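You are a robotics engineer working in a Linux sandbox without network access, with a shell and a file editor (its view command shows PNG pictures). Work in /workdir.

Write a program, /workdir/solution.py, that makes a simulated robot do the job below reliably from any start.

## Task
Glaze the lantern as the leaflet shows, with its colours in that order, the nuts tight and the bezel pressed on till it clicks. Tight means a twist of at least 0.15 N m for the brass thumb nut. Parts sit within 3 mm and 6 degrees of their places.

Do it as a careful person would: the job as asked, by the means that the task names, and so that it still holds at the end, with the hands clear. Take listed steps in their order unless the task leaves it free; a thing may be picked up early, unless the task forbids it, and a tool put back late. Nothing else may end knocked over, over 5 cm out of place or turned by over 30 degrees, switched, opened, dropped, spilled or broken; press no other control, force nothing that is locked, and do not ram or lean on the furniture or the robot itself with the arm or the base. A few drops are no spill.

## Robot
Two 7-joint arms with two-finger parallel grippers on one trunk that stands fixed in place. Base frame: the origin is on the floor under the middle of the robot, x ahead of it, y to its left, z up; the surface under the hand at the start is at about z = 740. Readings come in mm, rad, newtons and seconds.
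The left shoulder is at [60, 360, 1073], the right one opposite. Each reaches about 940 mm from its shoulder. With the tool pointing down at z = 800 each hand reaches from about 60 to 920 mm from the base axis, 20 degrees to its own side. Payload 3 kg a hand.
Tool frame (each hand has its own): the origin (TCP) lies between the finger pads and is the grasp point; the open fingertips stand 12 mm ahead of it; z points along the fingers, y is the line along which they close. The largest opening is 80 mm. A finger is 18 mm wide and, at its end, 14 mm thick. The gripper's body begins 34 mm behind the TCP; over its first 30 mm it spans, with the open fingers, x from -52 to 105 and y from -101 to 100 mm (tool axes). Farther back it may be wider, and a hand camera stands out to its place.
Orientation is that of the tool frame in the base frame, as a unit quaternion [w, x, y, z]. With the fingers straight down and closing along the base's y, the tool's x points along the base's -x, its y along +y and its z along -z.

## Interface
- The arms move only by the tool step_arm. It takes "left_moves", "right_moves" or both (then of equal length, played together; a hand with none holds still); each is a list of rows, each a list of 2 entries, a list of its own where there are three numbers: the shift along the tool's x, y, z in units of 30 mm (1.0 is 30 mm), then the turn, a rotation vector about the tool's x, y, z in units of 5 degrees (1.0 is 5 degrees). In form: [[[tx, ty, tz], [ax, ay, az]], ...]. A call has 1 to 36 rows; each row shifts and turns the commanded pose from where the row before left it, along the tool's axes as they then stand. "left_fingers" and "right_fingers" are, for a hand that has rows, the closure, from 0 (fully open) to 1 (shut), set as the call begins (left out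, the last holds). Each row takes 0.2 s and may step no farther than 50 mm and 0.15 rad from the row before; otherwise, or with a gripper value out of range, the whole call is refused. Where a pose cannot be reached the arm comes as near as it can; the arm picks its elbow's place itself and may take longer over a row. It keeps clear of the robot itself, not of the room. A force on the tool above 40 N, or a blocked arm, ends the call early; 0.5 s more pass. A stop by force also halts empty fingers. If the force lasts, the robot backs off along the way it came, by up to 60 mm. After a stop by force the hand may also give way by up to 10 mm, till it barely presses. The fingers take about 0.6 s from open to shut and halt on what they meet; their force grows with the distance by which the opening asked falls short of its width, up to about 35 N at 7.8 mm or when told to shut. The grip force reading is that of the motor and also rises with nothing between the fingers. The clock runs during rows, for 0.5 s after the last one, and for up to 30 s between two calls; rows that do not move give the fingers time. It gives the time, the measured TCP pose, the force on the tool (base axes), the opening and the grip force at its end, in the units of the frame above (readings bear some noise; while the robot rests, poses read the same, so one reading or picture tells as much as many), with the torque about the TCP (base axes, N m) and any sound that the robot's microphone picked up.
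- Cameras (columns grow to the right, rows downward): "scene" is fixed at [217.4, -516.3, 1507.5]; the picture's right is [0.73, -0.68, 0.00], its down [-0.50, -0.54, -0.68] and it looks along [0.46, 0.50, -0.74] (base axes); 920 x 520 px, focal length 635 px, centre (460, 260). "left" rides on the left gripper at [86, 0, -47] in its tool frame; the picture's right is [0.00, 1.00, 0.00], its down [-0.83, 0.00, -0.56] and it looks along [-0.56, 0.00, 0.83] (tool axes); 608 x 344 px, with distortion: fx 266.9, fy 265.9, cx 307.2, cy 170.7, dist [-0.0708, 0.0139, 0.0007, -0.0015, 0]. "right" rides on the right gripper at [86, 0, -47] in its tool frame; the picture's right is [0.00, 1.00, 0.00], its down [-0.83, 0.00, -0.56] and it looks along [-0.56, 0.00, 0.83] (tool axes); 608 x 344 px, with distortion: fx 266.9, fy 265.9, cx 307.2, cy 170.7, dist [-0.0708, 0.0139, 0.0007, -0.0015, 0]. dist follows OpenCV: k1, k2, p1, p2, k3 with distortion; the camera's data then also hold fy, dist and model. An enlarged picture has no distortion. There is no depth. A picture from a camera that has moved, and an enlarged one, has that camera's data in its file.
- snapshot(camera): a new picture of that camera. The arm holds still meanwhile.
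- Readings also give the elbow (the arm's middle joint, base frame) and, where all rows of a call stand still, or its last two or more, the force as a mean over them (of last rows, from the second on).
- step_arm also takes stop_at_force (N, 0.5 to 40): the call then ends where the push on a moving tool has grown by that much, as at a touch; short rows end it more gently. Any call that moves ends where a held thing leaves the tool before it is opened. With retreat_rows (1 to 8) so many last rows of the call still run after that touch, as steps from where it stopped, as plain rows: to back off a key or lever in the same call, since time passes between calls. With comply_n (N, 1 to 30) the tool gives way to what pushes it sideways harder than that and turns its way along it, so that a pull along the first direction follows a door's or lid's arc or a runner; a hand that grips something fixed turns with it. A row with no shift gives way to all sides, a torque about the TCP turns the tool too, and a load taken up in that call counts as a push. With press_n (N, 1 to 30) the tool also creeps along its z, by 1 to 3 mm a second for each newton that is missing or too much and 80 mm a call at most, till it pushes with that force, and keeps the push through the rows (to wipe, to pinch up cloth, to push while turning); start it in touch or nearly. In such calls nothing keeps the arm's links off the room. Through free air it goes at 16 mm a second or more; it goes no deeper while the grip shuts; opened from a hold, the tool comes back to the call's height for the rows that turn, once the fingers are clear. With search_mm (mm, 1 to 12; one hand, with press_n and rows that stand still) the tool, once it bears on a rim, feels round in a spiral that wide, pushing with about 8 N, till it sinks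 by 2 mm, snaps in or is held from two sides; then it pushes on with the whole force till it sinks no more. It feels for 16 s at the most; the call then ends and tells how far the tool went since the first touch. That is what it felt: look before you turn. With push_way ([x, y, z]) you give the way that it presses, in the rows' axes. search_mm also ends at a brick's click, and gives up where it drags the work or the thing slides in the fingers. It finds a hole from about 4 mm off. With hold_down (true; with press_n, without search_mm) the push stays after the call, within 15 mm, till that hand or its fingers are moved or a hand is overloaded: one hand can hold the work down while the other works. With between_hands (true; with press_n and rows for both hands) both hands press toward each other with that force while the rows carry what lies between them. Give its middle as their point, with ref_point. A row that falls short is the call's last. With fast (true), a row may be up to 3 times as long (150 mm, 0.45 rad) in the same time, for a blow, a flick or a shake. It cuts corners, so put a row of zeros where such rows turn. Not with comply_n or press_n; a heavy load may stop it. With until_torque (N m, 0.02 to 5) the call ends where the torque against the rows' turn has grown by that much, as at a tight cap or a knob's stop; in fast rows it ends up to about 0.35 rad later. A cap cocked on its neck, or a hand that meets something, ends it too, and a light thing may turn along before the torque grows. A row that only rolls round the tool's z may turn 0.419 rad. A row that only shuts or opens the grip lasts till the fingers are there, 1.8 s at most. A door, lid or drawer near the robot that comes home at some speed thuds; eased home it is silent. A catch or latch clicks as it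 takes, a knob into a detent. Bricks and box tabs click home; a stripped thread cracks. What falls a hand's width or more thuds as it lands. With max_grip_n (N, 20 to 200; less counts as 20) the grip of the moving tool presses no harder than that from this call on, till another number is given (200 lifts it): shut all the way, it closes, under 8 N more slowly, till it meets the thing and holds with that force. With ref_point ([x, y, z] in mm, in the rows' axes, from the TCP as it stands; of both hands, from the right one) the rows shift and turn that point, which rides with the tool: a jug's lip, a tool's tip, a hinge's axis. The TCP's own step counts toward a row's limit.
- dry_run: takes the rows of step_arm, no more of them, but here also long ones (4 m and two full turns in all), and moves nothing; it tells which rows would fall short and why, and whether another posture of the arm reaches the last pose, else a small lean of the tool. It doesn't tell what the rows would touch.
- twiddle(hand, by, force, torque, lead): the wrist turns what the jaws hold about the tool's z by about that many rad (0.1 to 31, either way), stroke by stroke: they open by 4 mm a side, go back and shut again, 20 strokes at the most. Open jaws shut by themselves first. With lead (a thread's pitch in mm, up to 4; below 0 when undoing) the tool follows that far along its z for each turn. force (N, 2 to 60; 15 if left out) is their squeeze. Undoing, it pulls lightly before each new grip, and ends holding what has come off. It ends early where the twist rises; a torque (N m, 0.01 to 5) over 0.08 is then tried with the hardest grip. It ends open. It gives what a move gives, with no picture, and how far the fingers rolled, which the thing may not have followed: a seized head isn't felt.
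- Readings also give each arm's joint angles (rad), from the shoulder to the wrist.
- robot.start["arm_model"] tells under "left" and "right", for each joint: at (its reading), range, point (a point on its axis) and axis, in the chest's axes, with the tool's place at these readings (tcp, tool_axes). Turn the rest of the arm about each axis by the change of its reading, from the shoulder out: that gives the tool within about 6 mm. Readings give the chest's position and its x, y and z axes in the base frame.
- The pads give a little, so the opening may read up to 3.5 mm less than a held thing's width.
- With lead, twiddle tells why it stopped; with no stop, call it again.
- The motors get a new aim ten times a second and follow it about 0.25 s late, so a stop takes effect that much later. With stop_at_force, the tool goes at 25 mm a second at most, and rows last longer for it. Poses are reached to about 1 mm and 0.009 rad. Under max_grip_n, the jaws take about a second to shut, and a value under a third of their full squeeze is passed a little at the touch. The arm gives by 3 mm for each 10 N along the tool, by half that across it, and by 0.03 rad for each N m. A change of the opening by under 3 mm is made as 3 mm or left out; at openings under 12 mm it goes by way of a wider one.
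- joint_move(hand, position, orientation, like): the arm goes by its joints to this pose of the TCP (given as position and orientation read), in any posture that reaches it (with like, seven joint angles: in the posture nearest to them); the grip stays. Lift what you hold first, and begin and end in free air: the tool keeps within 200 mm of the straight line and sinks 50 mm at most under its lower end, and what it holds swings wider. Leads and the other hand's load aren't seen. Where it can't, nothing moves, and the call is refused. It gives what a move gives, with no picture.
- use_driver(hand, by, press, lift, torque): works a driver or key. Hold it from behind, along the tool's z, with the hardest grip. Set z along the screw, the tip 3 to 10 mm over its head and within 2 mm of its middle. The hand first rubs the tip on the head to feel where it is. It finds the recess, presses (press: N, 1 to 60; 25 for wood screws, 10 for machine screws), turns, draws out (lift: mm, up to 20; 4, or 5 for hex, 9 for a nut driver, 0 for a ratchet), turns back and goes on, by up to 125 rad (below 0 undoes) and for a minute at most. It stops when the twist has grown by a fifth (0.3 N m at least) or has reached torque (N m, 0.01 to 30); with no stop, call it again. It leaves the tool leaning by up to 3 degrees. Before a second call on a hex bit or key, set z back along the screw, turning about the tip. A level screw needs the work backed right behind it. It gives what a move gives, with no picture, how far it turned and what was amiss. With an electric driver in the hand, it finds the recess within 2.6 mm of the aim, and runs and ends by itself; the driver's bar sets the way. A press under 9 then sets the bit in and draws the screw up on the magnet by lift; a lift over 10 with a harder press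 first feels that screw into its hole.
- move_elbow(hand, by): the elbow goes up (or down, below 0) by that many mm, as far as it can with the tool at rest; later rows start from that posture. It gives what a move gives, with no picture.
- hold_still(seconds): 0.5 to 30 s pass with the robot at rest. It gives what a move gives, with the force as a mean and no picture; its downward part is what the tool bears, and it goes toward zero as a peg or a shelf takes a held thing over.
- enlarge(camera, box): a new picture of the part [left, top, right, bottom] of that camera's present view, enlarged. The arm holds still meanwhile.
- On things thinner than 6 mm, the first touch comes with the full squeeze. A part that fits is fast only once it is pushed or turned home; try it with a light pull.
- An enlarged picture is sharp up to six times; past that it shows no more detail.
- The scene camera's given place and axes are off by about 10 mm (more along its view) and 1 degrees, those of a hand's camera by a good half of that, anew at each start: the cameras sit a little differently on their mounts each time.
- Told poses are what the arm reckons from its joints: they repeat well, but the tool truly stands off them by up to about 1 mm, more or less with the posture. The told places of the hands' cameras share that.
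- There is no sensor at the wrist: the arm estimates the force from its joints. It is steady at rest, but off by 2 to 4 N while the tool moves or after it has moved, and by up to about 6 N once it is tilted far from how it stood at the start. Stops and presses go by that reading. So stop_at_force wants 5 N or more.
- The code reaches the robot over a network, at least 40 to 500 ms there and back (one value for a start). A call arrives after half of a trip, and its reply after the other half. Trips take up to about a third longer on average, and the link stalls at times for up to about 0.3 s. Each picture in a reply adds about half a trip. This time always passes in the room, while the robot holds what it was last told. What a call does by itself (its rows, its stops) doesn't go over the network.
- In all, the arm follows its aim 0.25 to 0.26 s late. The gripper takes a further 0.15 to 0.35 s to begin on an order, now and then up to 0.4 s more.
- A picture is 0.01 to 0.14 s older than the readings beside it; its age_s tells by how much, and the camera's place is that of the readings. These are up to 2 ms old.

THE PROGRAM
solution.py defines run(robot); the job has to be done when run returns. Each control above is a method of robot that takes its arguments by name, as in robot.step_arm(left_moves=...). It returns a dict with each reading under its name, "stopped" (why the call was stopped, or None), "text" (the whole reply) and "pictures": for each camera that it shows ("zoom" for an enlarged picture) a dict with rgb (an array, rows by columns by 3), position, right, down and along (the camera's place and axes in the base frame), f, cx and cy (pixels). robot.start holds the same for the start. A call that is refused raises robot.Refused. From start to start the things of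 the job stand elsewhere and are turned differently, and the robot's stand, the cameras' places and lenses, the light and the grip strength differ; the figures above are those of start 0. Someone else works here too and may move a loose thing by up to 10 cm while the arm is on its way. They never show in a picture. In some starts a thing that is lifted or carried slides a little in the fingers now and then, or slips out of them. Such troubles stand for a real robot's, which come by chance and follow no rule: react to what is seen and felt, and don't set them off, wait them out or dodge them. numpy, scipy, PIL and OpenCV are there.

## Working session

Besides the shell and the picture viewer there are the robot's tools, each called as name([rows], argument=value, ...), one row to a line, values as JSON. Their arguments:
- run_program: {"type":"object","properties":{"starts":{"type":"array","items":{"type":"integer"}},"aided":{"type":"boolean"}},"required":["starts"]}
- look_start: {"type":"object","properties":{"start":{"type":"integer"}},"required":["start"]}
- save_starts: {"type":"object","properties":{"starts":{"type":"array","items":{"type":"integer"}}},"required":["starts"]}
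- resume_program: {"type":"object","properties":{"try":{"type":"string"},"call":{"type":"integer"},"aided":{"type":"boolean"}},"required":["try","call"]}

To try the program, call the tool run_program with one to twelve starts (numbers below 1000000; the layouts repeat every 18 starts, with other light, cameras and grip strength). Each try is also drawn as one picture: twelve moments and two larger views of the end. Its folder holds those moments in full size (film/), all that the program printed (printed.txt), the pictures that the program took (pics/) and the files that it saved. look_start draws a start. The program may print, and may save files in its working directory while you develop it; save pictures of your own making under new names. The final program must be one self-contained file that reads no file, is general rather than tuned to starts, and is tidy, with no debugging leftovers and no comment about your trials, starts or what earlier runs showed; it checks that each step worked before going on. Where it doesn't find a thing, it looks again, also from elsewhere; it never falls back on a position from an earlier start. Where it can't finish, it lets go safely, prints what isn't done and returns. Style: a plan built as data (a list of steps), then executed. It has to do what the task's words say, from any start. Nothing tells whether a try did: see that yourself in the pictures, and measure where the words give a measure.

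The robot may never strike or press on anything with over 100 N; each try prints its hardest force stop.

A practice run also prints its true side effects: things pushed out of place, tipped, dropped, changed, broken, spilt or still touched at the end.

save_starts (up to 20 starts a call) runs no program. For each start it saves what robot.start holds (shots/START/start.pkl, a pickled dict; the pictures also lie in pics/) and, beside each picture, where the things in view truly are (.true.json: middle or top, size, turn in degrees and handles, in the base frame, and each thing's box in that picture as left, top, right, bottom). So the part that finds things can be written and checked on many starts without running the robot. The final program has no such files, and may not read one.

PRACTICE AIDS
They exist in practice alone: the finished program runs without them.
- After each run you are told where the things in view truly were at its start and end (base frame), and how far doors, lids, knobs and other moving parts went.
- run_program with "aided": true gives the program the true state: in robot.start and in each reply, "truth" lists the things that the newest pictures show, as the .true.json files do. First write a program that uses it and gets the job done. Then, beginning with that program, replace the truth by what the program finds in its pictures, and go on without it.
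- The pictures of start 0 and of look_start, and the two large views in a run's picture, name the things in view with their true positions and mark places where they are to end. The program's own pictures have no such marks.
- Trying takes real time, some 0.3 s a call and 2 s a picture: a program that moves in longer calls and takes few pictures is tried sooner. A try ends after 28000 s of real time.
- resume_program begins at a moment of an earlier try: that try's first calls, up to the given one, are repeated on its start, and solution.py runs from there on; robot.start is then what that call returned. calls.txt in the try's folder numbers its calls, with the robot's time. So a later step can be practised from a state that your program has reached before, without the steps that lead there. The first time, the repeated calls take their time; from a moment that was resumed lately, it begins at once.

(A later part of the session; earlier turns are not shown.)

```bash
cd /workdir; cat dev/s4_arm.py dev/s5_grasp.py
```

```text
# ---------------------------------------------------------------- the arms

FINGERTIP = 12.3
EASY_STRETCH, FULL_STRETCH = 692, 713
SWIVEL = .55
ROW_SHIFT, ROW_TURN, ROWS_A_CALL = 45, 8, 36


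def skin(xs, ys, zs, step=5):
    """Points on the faces of a box."""
    axes = [np.linspace(low, high, int(np.ceil(abs(high - low) / step)) + 1) for low, high in (xs, ys, zs)]
    points = block(*axes)
    return points[np.any([np.isin(points[:, i], ends) for i, ends in enumerate((xs, ys, zs))], axis=0)]


def hand_body():
    body = skin((-19, 19), (-101, 101), (-110, -34))
    body[:, 0] *= 1 + (-34 - body[:, 2]) / 110
    return np.vstack([body[body[:, 2] > -110], skin((-52, -30), (-16, 16), (-81, -45)),
                      skin((76, 112), (-12, 12), (-83, -49)), lathe((44, -110), (44, -140), (50, -170), corners=48)])


def finger_skin():
    points = skin((-9, 9), (0, 14.5), (-34, FINGERTIP), 4)
    points[:, 1] *= np.interp(points[:, 2], (-22, -5), (1.7, 1))
    return points


HAND_BODY, FINGER_SKIN = hand_body(), finger_skin()


def hand_points(gap):
    one = FINGER_SKIN + (0, gap / 2, 0)
    return np.vstack([HAND_BODY, one, one * (1, -1, 1)])


def arc(start, centre, now, last, row):
    """Poses on the clockwise arc from the start round an upright axis, from the pose now to the last angle."""
    axis, first = pose((*centre, 0)), wrap(heading(start) - heading(now))
    angles = np.linspace(first, last, int(abs(last - first) / row) + 2)[1:]
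    return [axis @ spin(-angle) @ inverse(axis) @ start for angle in angles]


def pivot(*tools):
    """Where an upright axis stands that lies midway between the fingers at both tool poses."""
    return np.linalg.solve([tool[:2, 1] for tool in tools], [tool[:2, 1] @ tool[:2, 3] for tool in tools])


class Arm:
    def __init__(self, robot, side):
        self.robot, self.side = robot, side
        self.outward = 1 if side == "left" else -1
        self.shoulder = np.add(robot.start["arm_model"][side]["point"][0], robot.start["chest position"])
        self.read(robot.start)
        self.aim = self.pose
        self.lens = robot.start["pictures"][side]
        self.eye, self.mount = inverse(self.pose) @ camera_pose(self.lens), Offset()

    def read(self, reply):
        w, x, y, z = reply[self.side + "_orientation"]
        self.pose = pose(reply[self.side + "_position"], Rotation.from_quat([x, y, z, w]).as_rotvec(degrees=True))
        self.gap = reply[self.side + "_finger_gap"]
        self.torque = np.array(reply[self.side + "_wrist_torque"])
        self.reply = reply

    def fingers(self):
        return [Thing(FINGER, self.pose @ spin(side) @ pose((0, self.gap / 2, 0))) for side in (0, 180)]

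    def look(self, points=None, margin=12):
        """A picture of all that the camera sees, or a closer one of the points."""
        size = np.array(self.lens["rgb"].shape[1::-1])
        low, high = np.zeros(2), size
        if points is not None:
            local = carry(inverse(self.pose @ self.eye @ self.mount.pose), points)
            flat = np.clip(local[:, :2] / np.maximum(local[:, 2:], 15), -1.3, 1.3)
            flat *= 1 + self.lens["dist"][0] * (flat ** 2).sum(1, keepdims=True)
            pixels = flat * self.lens["f"] + (self.lens["cx"], self.lens["cy"])
            half = size / 2 * np.clip(max((np.ptp(pixels, axis=0) + 2 * margin) / size), 1 / 5, 1)
            middle = np.clip((pixels.min(0) + pixels.max(0)) / 2, half, size - half)
            low, high = middle - half, middle + half
        reply = self.robot.enlarge(camera=self.side, box=np.rint([*low, *high]).astype(int).tolist())
        return View(reply["pictures"]["zoom"], self.mount, self.fingers())

    def viewpoint(self, target, yaw, tilt, away):
        """The tool pose at which the camera looks at the target from so far away."""
        tool = attitude(yaw, tilt)
        return shifted(tool, target - carry(tool @ self.eye, (0, 0, away)))

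    def bearing(self, place):
        x, y, _ = place - self.shoulder
        return np.degrees(np.arctan2(y, x))

    def stretch(self, tool):
        """How far the wrist is from the shoulder at this tool pose."""
        x, y, z = (tool[:3, 3] - self.shoulder) @ tool[:3, :3]
        return np.hypot(np.hypot(x, y) - 88, z - 207)

    def easy_yaw(self, tool):
        return self.bearing(tool[:3, 3]) - 45 * self.outward

    def twist(self, tool):
        """How far the last joint is from the middle of its range at this tool pose."""
        return wrap(heading(tool) - self.easy_yaw(tool))

    def strain(self, tool):
        """What a pose costs the arm; infinite where it is out of reach."""
        stretch, twist = self.stretch(tool), abs(self.twist(tool))
        if stretch > FULL_STRETCH or twist > 150:
            return np.inf
        return .5 * max(0, stretch - EASY_STRETCH) + .015 * twist + .1 * max(0, twist - 120)

    def within_reach(self, tool, stretch=FULL_STRETCH):
        while self.stretch(tool) > stretch:
            tool = shifted(tool, polar(-3, self.bearing(tool[:3, 3])))
        return tool

    def line(self, start, end, step=ROW_SHIFT):
        """Poses along a straight line, with the wrist turning the way round that its last joint allows."""
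        yaw0, yaw1 = (self.easy_yaw(tool) + self.twist(tool) for tool in (start, end))
        first = spin(-yaw0) @ pose(turn=turn_of(start))
        lean = turn_of(inverse(first) @ spin(-yaw1) @ end)
        rows = np.ceil(max(1e-6, distance(start, end) / step, (np.linalg.norm(lean) + abs(yaw1 - yaw0)) / ROW_TURN))
        return [pose((1 - t) * start[:3, 3] + t * end[:3, 3], (0, 0, (1 - t) * yaw0 + t * yaw1))
                @ first @ pose(turn=t * lean) for t in np.arange(1, rows + 1) / rows]

    def route(self, start, end, height):
        """Up to the given height, across and down again."""
        over_start, over_end = (raised(tool, max(0, height - tool[2, 3])) for tool in (start, end))
        across = [self.within_reach(tool) for tool in self.line(over_start, over_end, ROW_SHIFT - 8)]
        way = [start]
        for tool in [over_start] + across + [end]:
            if not np.allclose(tool, way[-1]):
                way += self.line(way[-1], tool)
        return way[1:]

    def rows(self, way):
        steps = [inverse(a) @ b for a, b in zip([self.aim] + way, way)]
        return {self.side + "_moves": [[(step[:3, 3] / 30).tolist(), (turn_of(step) / 5).tolist()] for step in steps]}

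    def could_follow(self, way):
        stride = len(way) // ROWS_A_CALL + 1
        return "every row is in reach" in self.robot.dry_run(**self.rows(way[::-stride][::-1]))["text"]

    def follow(self, way, gap=None, **guards):
        """Runs along the poses and tells whether the hand got to the last one."""
        if gap is not None:
            guards[self.side + "_fingers"] = float(np.clip(1 - gap / 80, 0, 1))
        for first in range(0, len(way), ROWS_A_CALL):
            part = way[first:first + ROWS_A_CALL]
            self.read(self.robot.step_arm(**self.rows(part), **guards))
            self.aim = self.pose if self.reply["stopped"] else part[-1]
            if self.reply["stopped"] or max(distance(self.pose, part[-1]), angle_between(self.pose, part[-1])) > 6:
                return False
        return True

    def move(self, tool, step=ROW_SHIFT):
        """Moves the hand through free air; tells whether it got there."""
        arrived = self.follow(self.line(self.aim, tool, step))
        self.settle()
        return arrived

    def feel(self, tool, step, force):
        """Moves the hand till it touches something; tells whether the way was free."""
        return self.follow(self.line(self.aim, tool, step), stop_at_force=force)

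    def settle(self):
        """Rows count from the last aim, which a stop leaves unknown; in free air the reading tells where it is."""
        off = inverse(self.aim) @ self.pose
        share = np.clip(distance(self.aim, self.pose) / 1.5, .3, 1)
        self.aim = self.aim @ pose(share * off[:3, 3], share * turn_of(off))

    def lift_elbow(self):
        """Left to itself the elbow sinks, till a joint comes to its end."""
        if abs(self.reply[self.side + "_joint angles"][2]) > SWIVEL:
            self.read(self.robot.move_elbow(hand=self.side, by=150))

    def open_to(self, gap):
        for _ in range(3):
            self.follow([self.aim], gap)
            if self.gap > gap - 2.5:
                return

    def shut_on(self, width):
        """Shuts the fingers, and gives them more time while they have not come to the width."""
        for _ in range(3):
            self.follow([self.aim], 0)
            if self.gap < width + 1:
                return

    def holds_fast(self):
        """Tries what the fingers hold with a light pull."""
        before = self.pose
        self.follow(self.line(self.aim, raised(before, 4), 3))
        return (self.pose - before)[2, 3] < 2

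    def heard_click(self):
        return any(line.startswith("heard") and ("snap" in line or "click" in line)
                   for line in self.reply["text"].splitlines())

# ---------------------------------------------------------------- choosing a grasp

ROOM = 1.8
STROKE_STEP, LONGEST_STROKE = 5, 150
STEEPEST = 60


class Obstacles:
    def __init__(self, things):
        self.solids = [Solid(carry(thing.pose, corners)) for thing in things for corners in thing.kind.bodies]
        self.low = np.array([solid.corners.min(0) for solid in self.solids]) - ROOM
        self.high = np.array([solid.corners.max(0) for solid in self.solids]) + ROOM
        self.low[:, 2] = -np.inf

    def lift(self, points):
        """How far the points must rise to be clear of everything, and to stay so on their way up."""
        need = 0.0
        for i in np.flatnonzero(np.all((self.low < points.max(0)) & (self.high > points.min(0)), axis=1)):
            near = points[points[:, 2] < self.high[i, 2] - need]
            near = near[np.all((near > self.low[i]) & (near < self.high[i]), axis=1)]
            enter, leave = self.solids[i].crossing(near, np.array([0, 0, 1]), ROOM)
            need = leave[enter < np.inf].max(initial=need)
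        return need


def grasp_pose(hold, yaw, tilt, shift):
    """The tool in the axes of the thing. A tilted hand holds with the lower corner of its pads."""
    on_pad = (float(np.clip(tilt / 6, -5, 5)), 0, FINGERTIP)
    return attitude(yaw, tilt, polar(shift, yaw, hold.tip)) @ inverse(pose(on_pad))


@dataclass
class Stance:
    """One of the equal turns of a thing, with what it costs the hand to hold it so."""
    cost: float = np.inf
    turn: float = 0
    lift: float = 0
    stroke: float = 0


@dataclass
class Transfer:
    """How one thing gets from where it is to its seat, or to a goal on the board."""
    cost: float
    arm: Arm
    thing: Thing
    hold: Hold
    grasp: np.ndarray
    picking: Stance
    placing: Stance = None
    goal: np.ndarray = None

    def pick_pose(self):
        return self.thing.pose @ spin(self.picking.turn) @ self.grasp


def best_stance(arm, grasp, place, symmetry, rise, hand, obstacles, allowed):
    """The cheapest way to hold a thing at the place, if the hand may stay higher by the allowed lift."""
    best = Stance()
    tools = {turn: place @ spin(turn) @ grasp for turn in range(0, 360, symmetry or 15)}
    strains = {turn: max(arm.strain(tool), arm.strain(raised(tool, rise))) for turn, tool in tools.items()}
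    for turn in sorted(tools, key=strains.get):
        if strains[turn] >= best.cost:
            break
        lift = obstacles.lift(carry(tools[turn], hand))
        if lift <= allowed and strains[turn] + 2 * lift < best.cost:
            best = Stance(strains[turn] + 2 * lift, turn, lift)
    return best


def best_stroke(arm, grasp, place, hand, obstacles):
    """The stance from which the hand can turn the thing at the place farthest clockwise."""
    best, strains = Stance(), []
    for turn in range(-180, 360, STROKE_STEP):
        tool = place @ spin(turn) @ grasp
        strain = max(arm.strain(tool), arm.strain(raised(tool, 20)))
        free = strain < np.inf and obstacles.lift(carry(tool, hand)) == 0
        strains = strains + [strain] if free else []
        for count in range(7, min(len(strains), LONGEST_STROKE // STROKE_STEP + 1) + 1):
            stroke = STROKE_STEP * (count - 1)
            cost = max(strains[-count:]) + 2000 / stroke
            if cost < best.cost:
                best = Stance(cost, turn, 0, stroke)
    return best


def best_transfer(arms, things, seat, entry, scene):
    """The easiest way to bring one of the things to the seat, or None."""
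    kind, best = things[0].kind, None
    around = {thing: Obstacles([other for other in scene if other is not thing]) for thing in things}
    lantern = Obstacles([other for other in scene if other not in things])
    ways = [(.25 * abs(tilt) + .2 * abs(shift), hold, yaw, tilt, shift)
            for hold in kind.holds for yaw in hold.yaws for tilt in hold.tilts for shift in hold.shifts]
    for (cost, hold, *way), arm in itertools.product(sorted(ways, key=lambda way: way[0]), arms):
        if best and cost >= best.cost:
            break
        wide, narrow = hand_points(hold.width + 2 * hold.play), hand_points(hold.width + hold.release)
        low_grasp = grasp_pose(hold, *way)

        def placing_with(grasp):
            if kind is NUT:
                return best_stroke(arm, low_grasp, raised(seat, NUT_GRIP - hold.tip), narrow, lantern)
            return best_stance(arm, grasp, seat, kind.symmetry, entry + 20, narrow, lantern, hold.drop)

        if kind is not NUT and placing_with(raised(low_grasp, hold.highest - hold.tip)).cost == np.inf:
            continue
        placings = {}
        for thing in things:
            picking = best_stance(arm, low_grasp, thing.pose, kind.symmetry, 100, wide, around[thing],
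                                  hold.highest - hold.tip)
            if picking.cost == np.inf:
                continue
            grasp = raised(low_grasp, picking.lift)
            if picking.lift not in placings:
                placings[picking.lift] = placing_with(grasp)
            placing = placings[picking.lift]
            if cost + picking.cost + placing.cost < (best.cost if best else np.inf):
                best = Transfer(cost + picking.cost + placing.cost, arm, thing, hold, grasp, picking, placing)
    return best



def any_grasps(arm, thing, obstacles):
    """Ways to take a round thing however it lies: across its axis or, if it is short and on its side, by its ends."""
    across, middle, lying = thing.kind.holds[0], thing.kind.middle(), thing.tilt() == 90
    height = across.tip + 7 if thing.tilt() < 180 else 2 * middle[2] - across.tip - 7
    grips = [(across, (0, 0, height), turn, side) for turn in range(0, 360, 360 if lying else 30) for side in (0, 180)]
    if lying and 2 * middle[2] < across.width:
        grips += [(replace(across, width=2 * middle[2]), middle, 0, side) for side in (90, 270)]
    leans = [(0, tilt) for tilt in range(-STEEPEST, STEEPEST + 1, 10)] + [(-12, 0), (12, 0), (-12, 10), (12, 10)]
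    for (hold, point, turn, side), (askew, tilt) in itertools.product(grips, leans):
        start = thing.pose @ spin(turn)
        tool = attitude(heading(start) + side + askew, tilt, carry(start, point)) @ pose((0, 0, -5))
        strain = max(arm.strain(tool), arm.strain(raised(tool, 100)))
        lift = obstacles.lift(carry(tool, hand_points(hold.width + 2 * hold.play))) if strain < np.inf else np.inf
        if lift < 4:
            cost = strain + .25 * abs(tilt) + abs(askew) + 2 * lift
            yield Transfer(cost, arm, thing, hold, inverse(start) @ raised(tool, lift), Stance(cost, turn, lift))


def ways_to(arms, thing, goals, obstacles):
    """Transfers that set a round thing down at one of the goals, each a cost and a pose; the easiest first."""
    ways = []
    for arm in arms:
        for way, (cost, goal) in itertools.product(any_grasps(arm, thing, obstacles), goals):
            tool = goal @ way.grasp
            if 180 - slant(tool) < STEEPEST + 1 and abs(tool[2, 1]) < .1:
                cost += way.cost + max(arm.strain(tool), arm.strain(raised(tool, 100))) + .25 * (180 - slant(tool))
                ways += [replace(way, cost=cost, goal=goal)] if cost < np.inf else []
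    for way in sorted(ways, key=lambda each: each.cost):
        hand = carry(way.goal @ way.grasp, hand_points(way.hold.width + way.hold.release))
        lift = obstacles.lift(np.vstack([hand, carry(raised(way.goal, 2), thing.kind.bodies[0])]))
        if lift < 4:
            yield replace(way, goal=raised(way.goal, lift))


def ways_home(arms, thing, obstacles):
    """Transfers that set a round thing down at its home, a quarter turn nearer to upright.

    The thing may be let go while it still leans, as long as it is well short of tipping back.
    """
    tilt = max(thing.tilt() - 90, 0)
    width, _, height = np.ptp(thing.kind.bodies[0], axis=0)
    tipping = np.degrees(np.arctan2(height, width) if tilt else np.arctan2(width, height))
    leans = range(0, int(.6 * tipping), 10) if thing.tilt() else [0]
    goals = [(.3 * lean, thing.kind.resting(thing.home, yaw, tilt + lean)) for lean in leans for yaw in range(0, 360, 30)]
    return ways_to(arms, thing, goals, obstacles)


def ways_aside(arms, thing, spots, obstacles):
    """Transfers that lay a toppled thing at one of the spots in such a way that there is room to stand it up."""
    goals = []
    for spot, yaw in itertools.product(spots, range(0, 360, 60)):
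        goal = thing.kind.resting(spot, yaw, 90)
        onward = next(ways_home(arms, replace(thing, pose=goal), obstacles), None)
        goals += [(onward.cost, goal)] if onward else []
    return ways_to(arms, thing, goals, obstacles)
```

```bash
cd /workdir; cat dev/s6_job.py
```

```text
# ---------------------------------------------------------------- the job

BOARD_GUESS = 760
FARTHEST_STUD, LONGEST_PULL = 862, 42
TOUCH, SNAP_FORCES = 9, (30, 36)
TIGHT, JAMMED = .24, .42
FREE_TURNS, MOST_TURNS = 5.9, 11
ATTEMPTS = 8
NUDGES = ((0, 0), (0, 0), (0, 1.3), (0, -1.3), (1.1, 0), (-1.1, 0), (0, 2.6), (0, -2.6))

# Views of the frame: turn from the arm's bearing, tilt, distance, and how far aside the camera aims.
FRAME_VIEWS = ((-50, 0, 260, 60), (20, 15, 300, -110), (95, -5, 260, 70), (165, -15, 250, -40))

# Spots on the board, in its axes, where a toppled thing may be laid aside.
SPOTS = block((-25, 25), (-290, -220, 220, 290), (0,))


class Lost(Trouble):
    """A thing is not where it was thought to be."""


class Job:
    def __init__(self, robot):
        self.arms = self.left, self.right = Arm(robot, "left"), Arm(robot, "right")
        self.scene, self.frame, self.board, self.level = [], None, None, BOARD_GUESS
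        self.held = self.taken_from = None
        self.failures = Trouble, robot.Refused

    def all_of(self, kind, fitted=False):
        return [thing for thing in self.scene if thing.kind is kind and thing.fitted == fitted]

    def other(self, arm):
        return self.left if arm is self.right else self.right

    # Getting about

    def way_to(self, arm, start, end, load=None):
        """Poses that take the hand, and the load that it holds, over everything."""
        carried = [carry(self.held, np.vstack(load.kind.bodies))] if load else []
        depth = max(-(np.vstack([hand_points(80)] + carried) @ tool[2, :3]).min() for tool in (start, end))
        top = max((thing.corners()[:, 2].max() for thing in self.scene if thing not in (load, self.board)),
                  default=self.level + 200)
        return arm.route(start, end, top + depth + 15) + [end]

    def travel(self, arm, tool, gap=None, carrying=None):
        if distance(arm.aim, tool) < 2.5 and angle_between(arm.aim, tool) < 1:
            return
        for _ in range(2):
            arrived = arm.follow(self.way_to(arm, arm.aim, tool, carrying and carrying.thing), gap)
            arm.lift_elbow()
            arm.settle()
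            if carrying:
                self.check_grip(carrying)
            if arrived:
                return
        raise Trouble(f"the {arm.side} arm did not get through")

    def park(self, arm):
        self.travel(arm, attitude(0, 0, (600, 560 * arm.outward, self.level + 270)))

    def look_from(self, arm, target, yaw, tilt, away, points=None):
        """Takes the hand to where it sees the target, as nearly as it can, and takes a picture."""
        tool = arm.viewpoint(target, yaw, tilt, away)
        tool = raised(tool, Obstacles(self.scene).lift(carry(raised(tool, -25), hand_points(80))))
        self.travel(arm, arm.within_reach(tool, EASY_STRETCH), 0)
        return arm.look(points)

    def look_round(self, site, turns, away, points=None):
        """Pictures of the site from several sides, taken by the nearer hand."""
        arm = min(self.arms, key=lambda each: np.linalg.norm(site - each.shoulder))
        self.park(self.other(arm))
        return [self.look_from(arm, site, arm.bearing(site) - arm.outward * turn, 0, away, points) for turn in turns]

    # Finding things

    def find_frame(self):
        for arm, x, y in ((self.right, 600, -100), (self.left, 600, 150), (self.right, 500, -350)):
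            self.park(self.other(arm))
            self.travel(arm, attitude(0, 0, (x, y, self.level + 360)), 0)
            view = arm.look()
            for frame in guesses(view, FRAME, self.level, tiles((400, -600), (1000, 600)))[:3]:
                fit([(view, frame)], at_rest(frame), [])
                if support([view], frame, []) > SEEN:
                    frame.fitted = True
                    return frame
        raise Trouble("the lantern's frame was not found")

    def calibrate(self):
        """Looks at the frame from all sides and at the fingers, to learn where it and the two cameras truly are."""
        middle, views, pads = carry(self.frame.pose, (0, 0, 70)), [], []
        beliefs = at_rest(self.frame, 20, 5, 15)
        for arm in (self.right, self.left):
            self.park(self.other(arm))
            beliefs |= as_is(arm.mount, MOUNT_SPREAD)
            for turn, tilt, away, aside in FRAME_VIEWS:
                yaw = arm.bearing(middle) - arm.outward * turn
                views.append(self.look_from(arm, middle + polar(aside, yaw + 90), yaw, tilt, away, self.frame.corners()))
                beliefs |= as_is(views[-1].slack, SLACK_SPREAD)
                if tilt > 0:
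                    view = arm.look(carry(arm.pose, SHUT_PADS.rims[0][0]), 35)
                    view.fingers = []
                    pads.append((view, Thing(SHUT_PADS, arm.pose)))
        sightings = [(view, self.frame) for view in views]
        fit(sightings, beliefs, [], 22, (5, 5, 4, 3))
        fit(sightings + pads, beliefs, [], 4, (3, 2, 1.2, 1))
        turn_to_match(views, self.frame, STUD_SET, self.scene)
        self.level = self.frame.pose[2, 3]

    def missing(self):
        counts = {kind: count - sum(thing.kind is kind for thing in self.scene) for kind, count in PARTS.items()}
        return {kind: count for kind, count in counts.items() if count}

    def search(self, sites, reach):
        """Looks at the sites, from more sides if need be, till all missing things are found; returns those found."""
        views, found = [], []
        for turns in ((-40, 10, 60), (-15, 100)):
            if not self.missing():
                break
            searched = []
            for site in sites:
                views += self.look_round(site, turns, 340)
                places = [(x, y) for x, y in tiles(site - reach, site + reach) if x < self.board.pose[0, 3] + 150]
                searched += [(view, places) for view in views[-2:]]
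            for kind in self.missing():
                for height, tilt in kind.rests:
                    if kind in self.missing():
                        leads = [guesses(view, kind, self.level + height, places, tilt) for view, places in searched]
                        things = recognise(views, leads, self.missing()[kind], self.scene)
                        self.scene += things
                        found += things
        for thing in found:
            thing.home = thing.pose[:3, 3]
            if thing.kind is ROOF:
                turn_to_match(views, thing, HOLE_SET, self.scene)
            if thing.kind in STANDS:
                self.scene.append(Thing(STANDS[thing.kind], thing.pose))
        return found

    def search_board(self):
        return self.search([self.board.pose[:3, 3] + (-50, y, 20) for y in (200, -200)], 220)

    def survey(self):
        self.frame = self.find_frame()
        self.board = Thing(SURROUNDINGS, pose(self.frame.pose[:3, 3]))
        self.scene += [self.frame, self.board]
        self.calibrate()
        self.board.pose = pose(self.frame.pose[:3, 3], (0, 0, wrap(heading(self.frame.pose), 60)))
        self.search_board()

    def draw_near(self):
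        """Where a stud is too far off for a hand to turn its nut, slides the frame a little by the opposite post."""
        def reach(angle):
            foot = carry(self.frame.pose, polar(POST_RING, angle))
            return min(((np.hypot(*(foot - arm.shoulder)[:2]), arm) for arm in self.arms), key=lambda entry: entry[0])

        angle = max(STUDS, key=lambda each: reach(each)[0])
        away, arm = reach(angle)
        if away < FARTHEST_STUD:
            return
        post = self.frame.pose @ spin(angle + 180) @ pose((POST_RING - 2, 0, POST_TOP - 28))
        tool = min((post @ attitude(yaw) for yaw in (90, -90)), key=arm.strain)
        self.park(self.other(arm))
        self.travel(arm, raised(tool, 65), 40)
        if arm.feel(tool, 6, TOUCH + 3):
            arm.shut_on(25)
            arm.follow(arm.line(arm.aim, shifted(arm.aim, post[:3, 0] * LONGEST_PULL), 3))
            self.frame.pose = shifted(self.frame.pose, (arm.pose - tool)[:3, 3] * (1, 1, 0))
            arm.open_to(40)
        arm.move(raised(arm.aim, 65), 15)
        self.calibrate()

    def find_again(self, lost):
        """Looks for a thing that was moved or has fallen, first near by and then all over the board."""
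        self.scene.remove(lost)
        for thing in self.search([np.array([*lost.middle()[:2], self.level + 20])], 160) + self.search_board():
            if thing.kind is lost.kind:
                thing.home = lost.home
            if thing.kind.rests is TOPPLES:
                away = 170 + 2 * thing.kind.middle()[2]
                find_posture(self.look_round(thing.middle(), (150, 45, -60), away, thing.corners()), thing, self.scene)

    def inspect(self, arm, thing, base, belief):
        """Measures the thing and what it is fitted on with both cameras; tells how well the thing shows."""
        watcher, before = self.other(arm), base.pose
        points = np.vstack([thing.corners(), base.corners()])
        facing = wrap(heading(thing.pose) * watcher.outward + 67, 180) - 67
        yaw = watcher.outward * (np.clip(facing, -95, -40) if thing.kind in PLATES else -60)
        side = self.look_from(watcher, carry(self.frame.pose, (0, 0, 130)), yaw, 34, 400, points)
        side.fingers += [*arm.fingers(), Thing(HAND, arm.pose)]
        views = [arm.look(points), side]
        beliefs = at_rest(base, 1.5, .5, .7) | as_is(side.slack, 2 * SLACK_SPREAD)
        fit([(view, base) for view in views], beliefs, self.scene, 0, (4, 3, 2))
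        tries = []
        for reach in (0, 12):
            thing.pose = belief[thing][0]
            fit([(view, thing) for view in views], belief, self.scene, reach, (4, 3, 2))
            tries.append((support(views, thing, self.scene, 1.2), thing.pose))
        thing.pose = max(tries, key=lambda entry: entry[0])[1]
        fit([(view, each) for view in views for each in (thing, base)], beliefs | belief, self.scene, 0, (2, 1.2, 1))
        for each in self.scene:
            if each.fitted and each not in (thing, base):
                each.pose = base.pose @ inverse(before) @ each.pose
        return support(views, thing, self.scene)

    # Choosing what to do

    def seat(self, step):
        return self.all_of(step.on, True)[0].pose @ step.seat

    def to_seat(self, things, step, later):
        """The best transfer of one of the things for the step, or None. Of the last two, both must reach a seat."""
        def best(for_step, among, without=None):
            scene = [thing for thing in self.scene if thing is not without]
            return best_transfer(self.arms, among, self.seat(for_step), for_step.entry, scene)

        if len(things) != 2:
            return best(step, things)
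        last = next(each for each in later if each.kind is step.kind)
        pairs = [(best(step, [one]), best(last, [other], one)) for one, other in (things, things[::-1])]
        return min(pairs, key=lambda pair: sum(each.cost if each else 1000 for each in pair))[0]

    def toward_home(self, thing):
        """The easiest transfer that the arm can follow and that helps to stand the thing at its home, or None."""
        def ways():
            obstacles = Obstacles([other for other in self.scene if other is not thing])
            yield from itertools.islice(ways_home(self.arms, thing, obstacles), 20)
            if thing.tilt() == 90:
                yield from itertools.islice(ways_aside(self.arms, thing, carry(self.board.pose, SPOTS), obstacles), 20)

        for transfer in ways():
            arm, first, last = transfer.arm, transfer.pick_pose(), transfer.goal @ transfer.grasp
            if arm.could_follow(self.way_to(arm, arm.aim, first) + self.way_to(arm, first, last)):
                return transfer
        return None

    def choose(self, step, later):
        """A transfer to the seat or, where things have toppled or lie awkwardly, one that helps to stand one at home."""
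        if not self.all_of(step.kind):
            self.search_board()
        things = self.all_of(step.kind)
        upright = [thing for thing in things if not thing.tilt()]
        transfer = upright and self.to_seat(upright, step, later)
        for thing in things:
            astray = thing.tilt() or np.linalg.norm(thing.pose[:3, 3] - thing.home) > 5
            if not transfer and astray and thing.kind.rests is TOPPLES:
                transfer = self.toward_home(thing)
        if not transfer:
            raise Trouble(f"no {step.kind.name} was found that can be brought to its seat")
        return transfer

    # Handling one thing

    def check_grip(self, transfer):
        if not transfer.hold.fits(transfer.arm.gap):
            raise Lost(f"the {transfer.thing.kind.name} is not in the fingers")

    def pick(self, transfer):
        arm, thing, hold = transfer.arm, transfer.thing, transfer.hold
        beyond_middle = (thing.pose - self.frame.pose)[1, 3] * arm.outward < 60
        if beyond_middle or transfer.goal is not None or distance(self.other(arm).aim, self.frame.pose) < 330:
            self.park(self.other(arm))
        self.travel(arm, raised(transfer.pick_pose(), 70), hold.width + 2 * hold.play)
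        expected, view = thing.pose, arm.look(thing.corners(), 30)
        fit([(view, thing)], at_rest(thing, 2, 2), self.scene, 5)
        if support([view], thing, self.scene) < SEEN or distance(expected, thing.pose) > 5:
            raise Lost(f"the {thing.kind.name} is not where it was")
        tool = transfer.pick_pose()
        arm.move(raised(tool, 22))
        if not any(arm.feel(tool, 5, TOUCH + 3) or distance(arm.pose, tool) < 3 for _ in range(2)):
            raise Lost(f"something is in the way to the {thing.kind.name}")
        arm.shut_on(hold.width)
        self.check_grip(transfer)
        self.taken_from = thing.pose @ spin(transfer.picking.turn)
        self.held = inverse(arm.pose) @ self.taken_from
        self.held[1, 3] -= carry(self.held, thing.kind.middle())[1]
        lifted = arm.move(raised(arm.aim, 20), 7)
        self.check_grip(transfer)
        if not lifted:
            raise Lost(f"what the fingers hold is not a loose {thing.kind.name}")

    def insert(self, transfer, step):
        """Holds the thing over its seat, measures both, and lowers it. Where it catches, it is lifted and tried anew."""
        arm, thing, hold = transfer.arm, transfer.thing, transfer.hold
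        base, hand = self.all_of(step.on, True)[0], hand_points(hold.width + hold.release)
        obstacles = Obstacles([each for each in self.scene if each is not thing])
        clear = max(step.entry, transfer.placing.lift)

        def seated(nudge=(0, 0)):
            return self.seat(step) @ pose((*nudge, 0)) @ spin(transfer.placing.turn) @ inverse(self.held)

        self.travel(arm, raised(seated(), clear + 14), carrying=transfer)
        for nudge in NUDGES:
            for _ in range(3):
                self.check_grip(transfer)
                thing.pose, before = arm.pose @ self.held, seated()
                self.inspect(arm, thing, base, as_is(thing, (2.5, 2.5, 5, hold.sway, hold.sway, 1.5)))
                self.held = inverse(arm.pose) @ thing.pose
                if np.hypot(*(before - seated())[:2, 3]) < 2.5:
                    break
                arm.move(raised(seated(), clear + 14))
            tool = seated(nudge)
            rest = step.perch + obstacles.lift(carry(raised(tool, step.perch), hand))
            end = rest if rest > step.perch else rest - 2
            arm.move(raised(tool, clear + 4))
            mouth = raised(tool, max(clear - 6, end))
            arm.follow(arm.line(arm.aim, mouth, 2) + arm.line(mouth, raised(tool, end), 5), stop_at_force=TOUCH)
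            self.check_grip(transfer)
            down = arm.pose[2, 3] - tool[2, 3] < rest + step.slack
            if down and (not step.fasten or step.fasten(self, transfer, step)):
                return
            arm.move(raised(arm.aim, tool[2, 3] + clear + 14 - arm.aim[2, 3]), 8)
            arm.move(raised(seated(), clear + 14))
        raise Trouble(f"the {thing.kind.name} does not go in")

    def set_down(self, transfer, place):
        """Lowers the thing onto the board till it touches."""
        arm, tool = transfer.arm, place @ inverse(self.held)
        self.park(self.other(arm))
        self.travel(arm, raised(tool, 25), carrying=transfer)
        arm.feel(raised(tool, -1), 3, TOUCH)
        transfer.thing.pose = place

    def let_go(self, transfer):
        arm = transfer.arm
        arm.open_to(max(arm.gap, transfer.hold.width + transfer.hold.release))
        self.held = None
        over = raised(arm.aim, 24)
        arm.follow(arm.line(arm.aim, over, 8) + arm.line(over, arm.within_reach(raised(over, 50))))

    def confirm(self, transfer, step):
        """Looks, from more sides if need be, whether the thing sits in its place."""
        arm, thing, base = transfer.arm, transfer.thing, self.all_of(step.on, True)[0]
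        for turn in (None, -40, 40):
            if turn:
                self.look_from(arm, thing.middle(), arm.bearing(thing.middle()) + turn, 0, 220)
            thing.pose = self.seat(step) @ spin(transfer.placing.turn)
            shown = self.inspect(arm, thing, base, at_rest(thing, .7, .5, 4))
            if shown > SEEN and distance(thing.pose, self.seat(step)) < step.tolerance:
                thing.fitted = True
                return True
        if step.fasten:
            raise Trouble(f"the {thing.kind.name} is not seen in its place")
        return False

    def carry_out(self, transfer, step):
        """Picks the thing up and brings it where it is to go. If that fails, it is put back, or at least let go."""
        try:
            self.pick(transfer)
            if transfer.goal is None:
                self.insert(transfer, step)
            else:
                self.set_down(transfer, transfer.goal)
        except self.failures as trouble:
            if self.held is not None and not isinstance(trouble, Lost):
                self.set_down(transfer, self.taken_from)
            raise
        finally:
            self.let_go(transfer)

    def do(self, step, later):
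        for _ in range(ATTEMPTS):
            transfer = self.choose(step, later)
            try:
                self.carry_out(transfer, step)
            except Lost:
                self.find_again(transfer.thing)
                continue
            if transfer.goal is not None:
                self.find_again(transfer.thing)
            elif self.confirm(transfer, step):
                return
        raise Trouble(f"the {step.kind.name} could not be fitted")

    # Fastening

    def screw_down(self, transfer, step):
        """Turns the nut clockwise, stroke by stroke, till it keeps stopping the hand; tells whether it took the thread."""
        arm, hold, stroke, seat = transfer.arm, transfer.hold, transfer.placing.stroke, self.seat(step)
        gripped, axis = arm.pose, carry(arm.pose, self.held[:3, 3] * (1, 0, 1))[:2]
        if not arm.follow(arc(raised(gripped, -1.5), axis, arm.aim, stroke, 6)):
            return False
        axis, turned, stops = pivot(gripped, arm.pose), stroke, []
        if not arm.holds_fast():
            return False
        self.held, level = None, seat[2, 3] + NUT_GRIP - hold.tip - transfer.picking.lift
        while turned < MOST_TURNS * 360:
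            start = pose((*axis, level), (0, 0, heading(seat) + transfer.placing.turn)) @ transfer.grasp
            arm.open_to(hold.width + hold.release)
            arm.follow(arc(start, axis, arm.aim, 0, 22), fast=True)
            arm.settle()
            arm.shut_on(hold.width)
            if not hold.fits(arm.gap):
                raise Trouble("the fingers miss the nut on its stud")
            gripped, nearly_home = arm.pose, turned > FREE_TURNS * 360
            free = arm.follow(arc(start, axis, arm.aim, stroke, ROW_TURN), until_torque=TIGHT if nearly_home else JAMMED)
            turned += (heading(gripped) - heading(arm.pose) + 20) % 360 - 20
            if free:
                axis = pivot(gripped, arm.pose)
            stops.append(not free)
            if sum(stops[-5:]) == 4:
                return True
        raise Trouble("the nut does not get tight")

    def press_home(self, transfer, step):
        """Presses the bezel down and eases off again; tells whether it clicked."""
        arm = transfer.arm
        for force in SNAP_FORCES:
            arm.feel(raised(arm.aim, -34), 1, force)
            clicked = arm.heard_click()
            arm.follow(arm.line(arm.aim, raised(arm.pose, 1), 8))
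            if clicked or arm.heard_click():
                return True
        return False


# ---------------------------------------------------------------- the plan

@dataclass
class Step:
    """Fit a thing of this kind at this seat on another, and fasten it if a way to do so is given.

    Entry and perch tell how far over its seat it meets the lantern and comes to rest. It counts as lowered within
    slack of there, and as fitted where it is then seen within tolerance of its seat.
    """
    kind: Kind
    on: Kind
    seat: np.ndarray
    entry: float
    perch: float = 0
    slack: float = 4
    tolerance: float = 3
    fasten: object = None


def in_face(kind, angle, height):
    return Step(kind, FRAME, pose(polar(FACE_RING, angle, height), (0, 0, angle)), POST_TOP - height, slack=8)


def on_stud(angle):
    seat = pose(polar(POST_RING, angle, ROOF_TOP))
    return Step(NUT, FRAME, seat, STUD_TIP - ROOF_TOP, NUT_PERCH, slack=2.5, fasten=Job.screw_down)


PLAN = [
    Step(CANDLE, FRAME, pose((0, 0, FLOOR)), CUP_RIM - FLOOR),
    Step(CHIMNEY, FRAME, pose((0, 0, FLOOR)), 91),
    in_face(ORANGE_PANE, 180, FLOOR),
    in_face(GREEN_PANE, 240, FLOOR),
    in_face(BLUE_PANE, 300, FLOOR),
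    in_face(ORANGE_PANE, 0, FLOOR),
    in_face(GREEN_PANE, 60, FLOOR),
    in_face(BLUE_PANE, 120, FLOOR),
    *(in_face(FRIEZE, angle, PANE_TOP) for angle in (0, 60, 300, 120, 240, 180)),
    Step(ROOF, FRAME, pose((0, 0, POST_TOP)), STUD_TIP - POST_TOP),
    *(on_stud(angle) for angle in STUDS),
    Step(ROUNDEL, ROOF, pose((0, 0, 36)), 3, tolerance=1.9),
    Step(BEZEL, ROOF, pose((0, 0, 24.4)), 15.4, 1.5, fasten=Job.press_home),
]


def run(robot):
    job, to_do = Job(robot), list(PLAN)
    try:
        job.survey()
        job.draw_near()
        while to_do:
            job.do(to_do[0], to_do[1:])
            to_do.pop(0)
        print("The lantern is glazed.")
    except job.failures as trouble:
        print(f"Stopped: {trouble}. Not fitted: {', '.join(step.kind.name for step in to_do)}.")
    for arm in job.arms:
        try:
            job.park(arm)
        except job.failures as trouble:
            print(f"The {arm.side} hand is not parked: {trouble}.")
```

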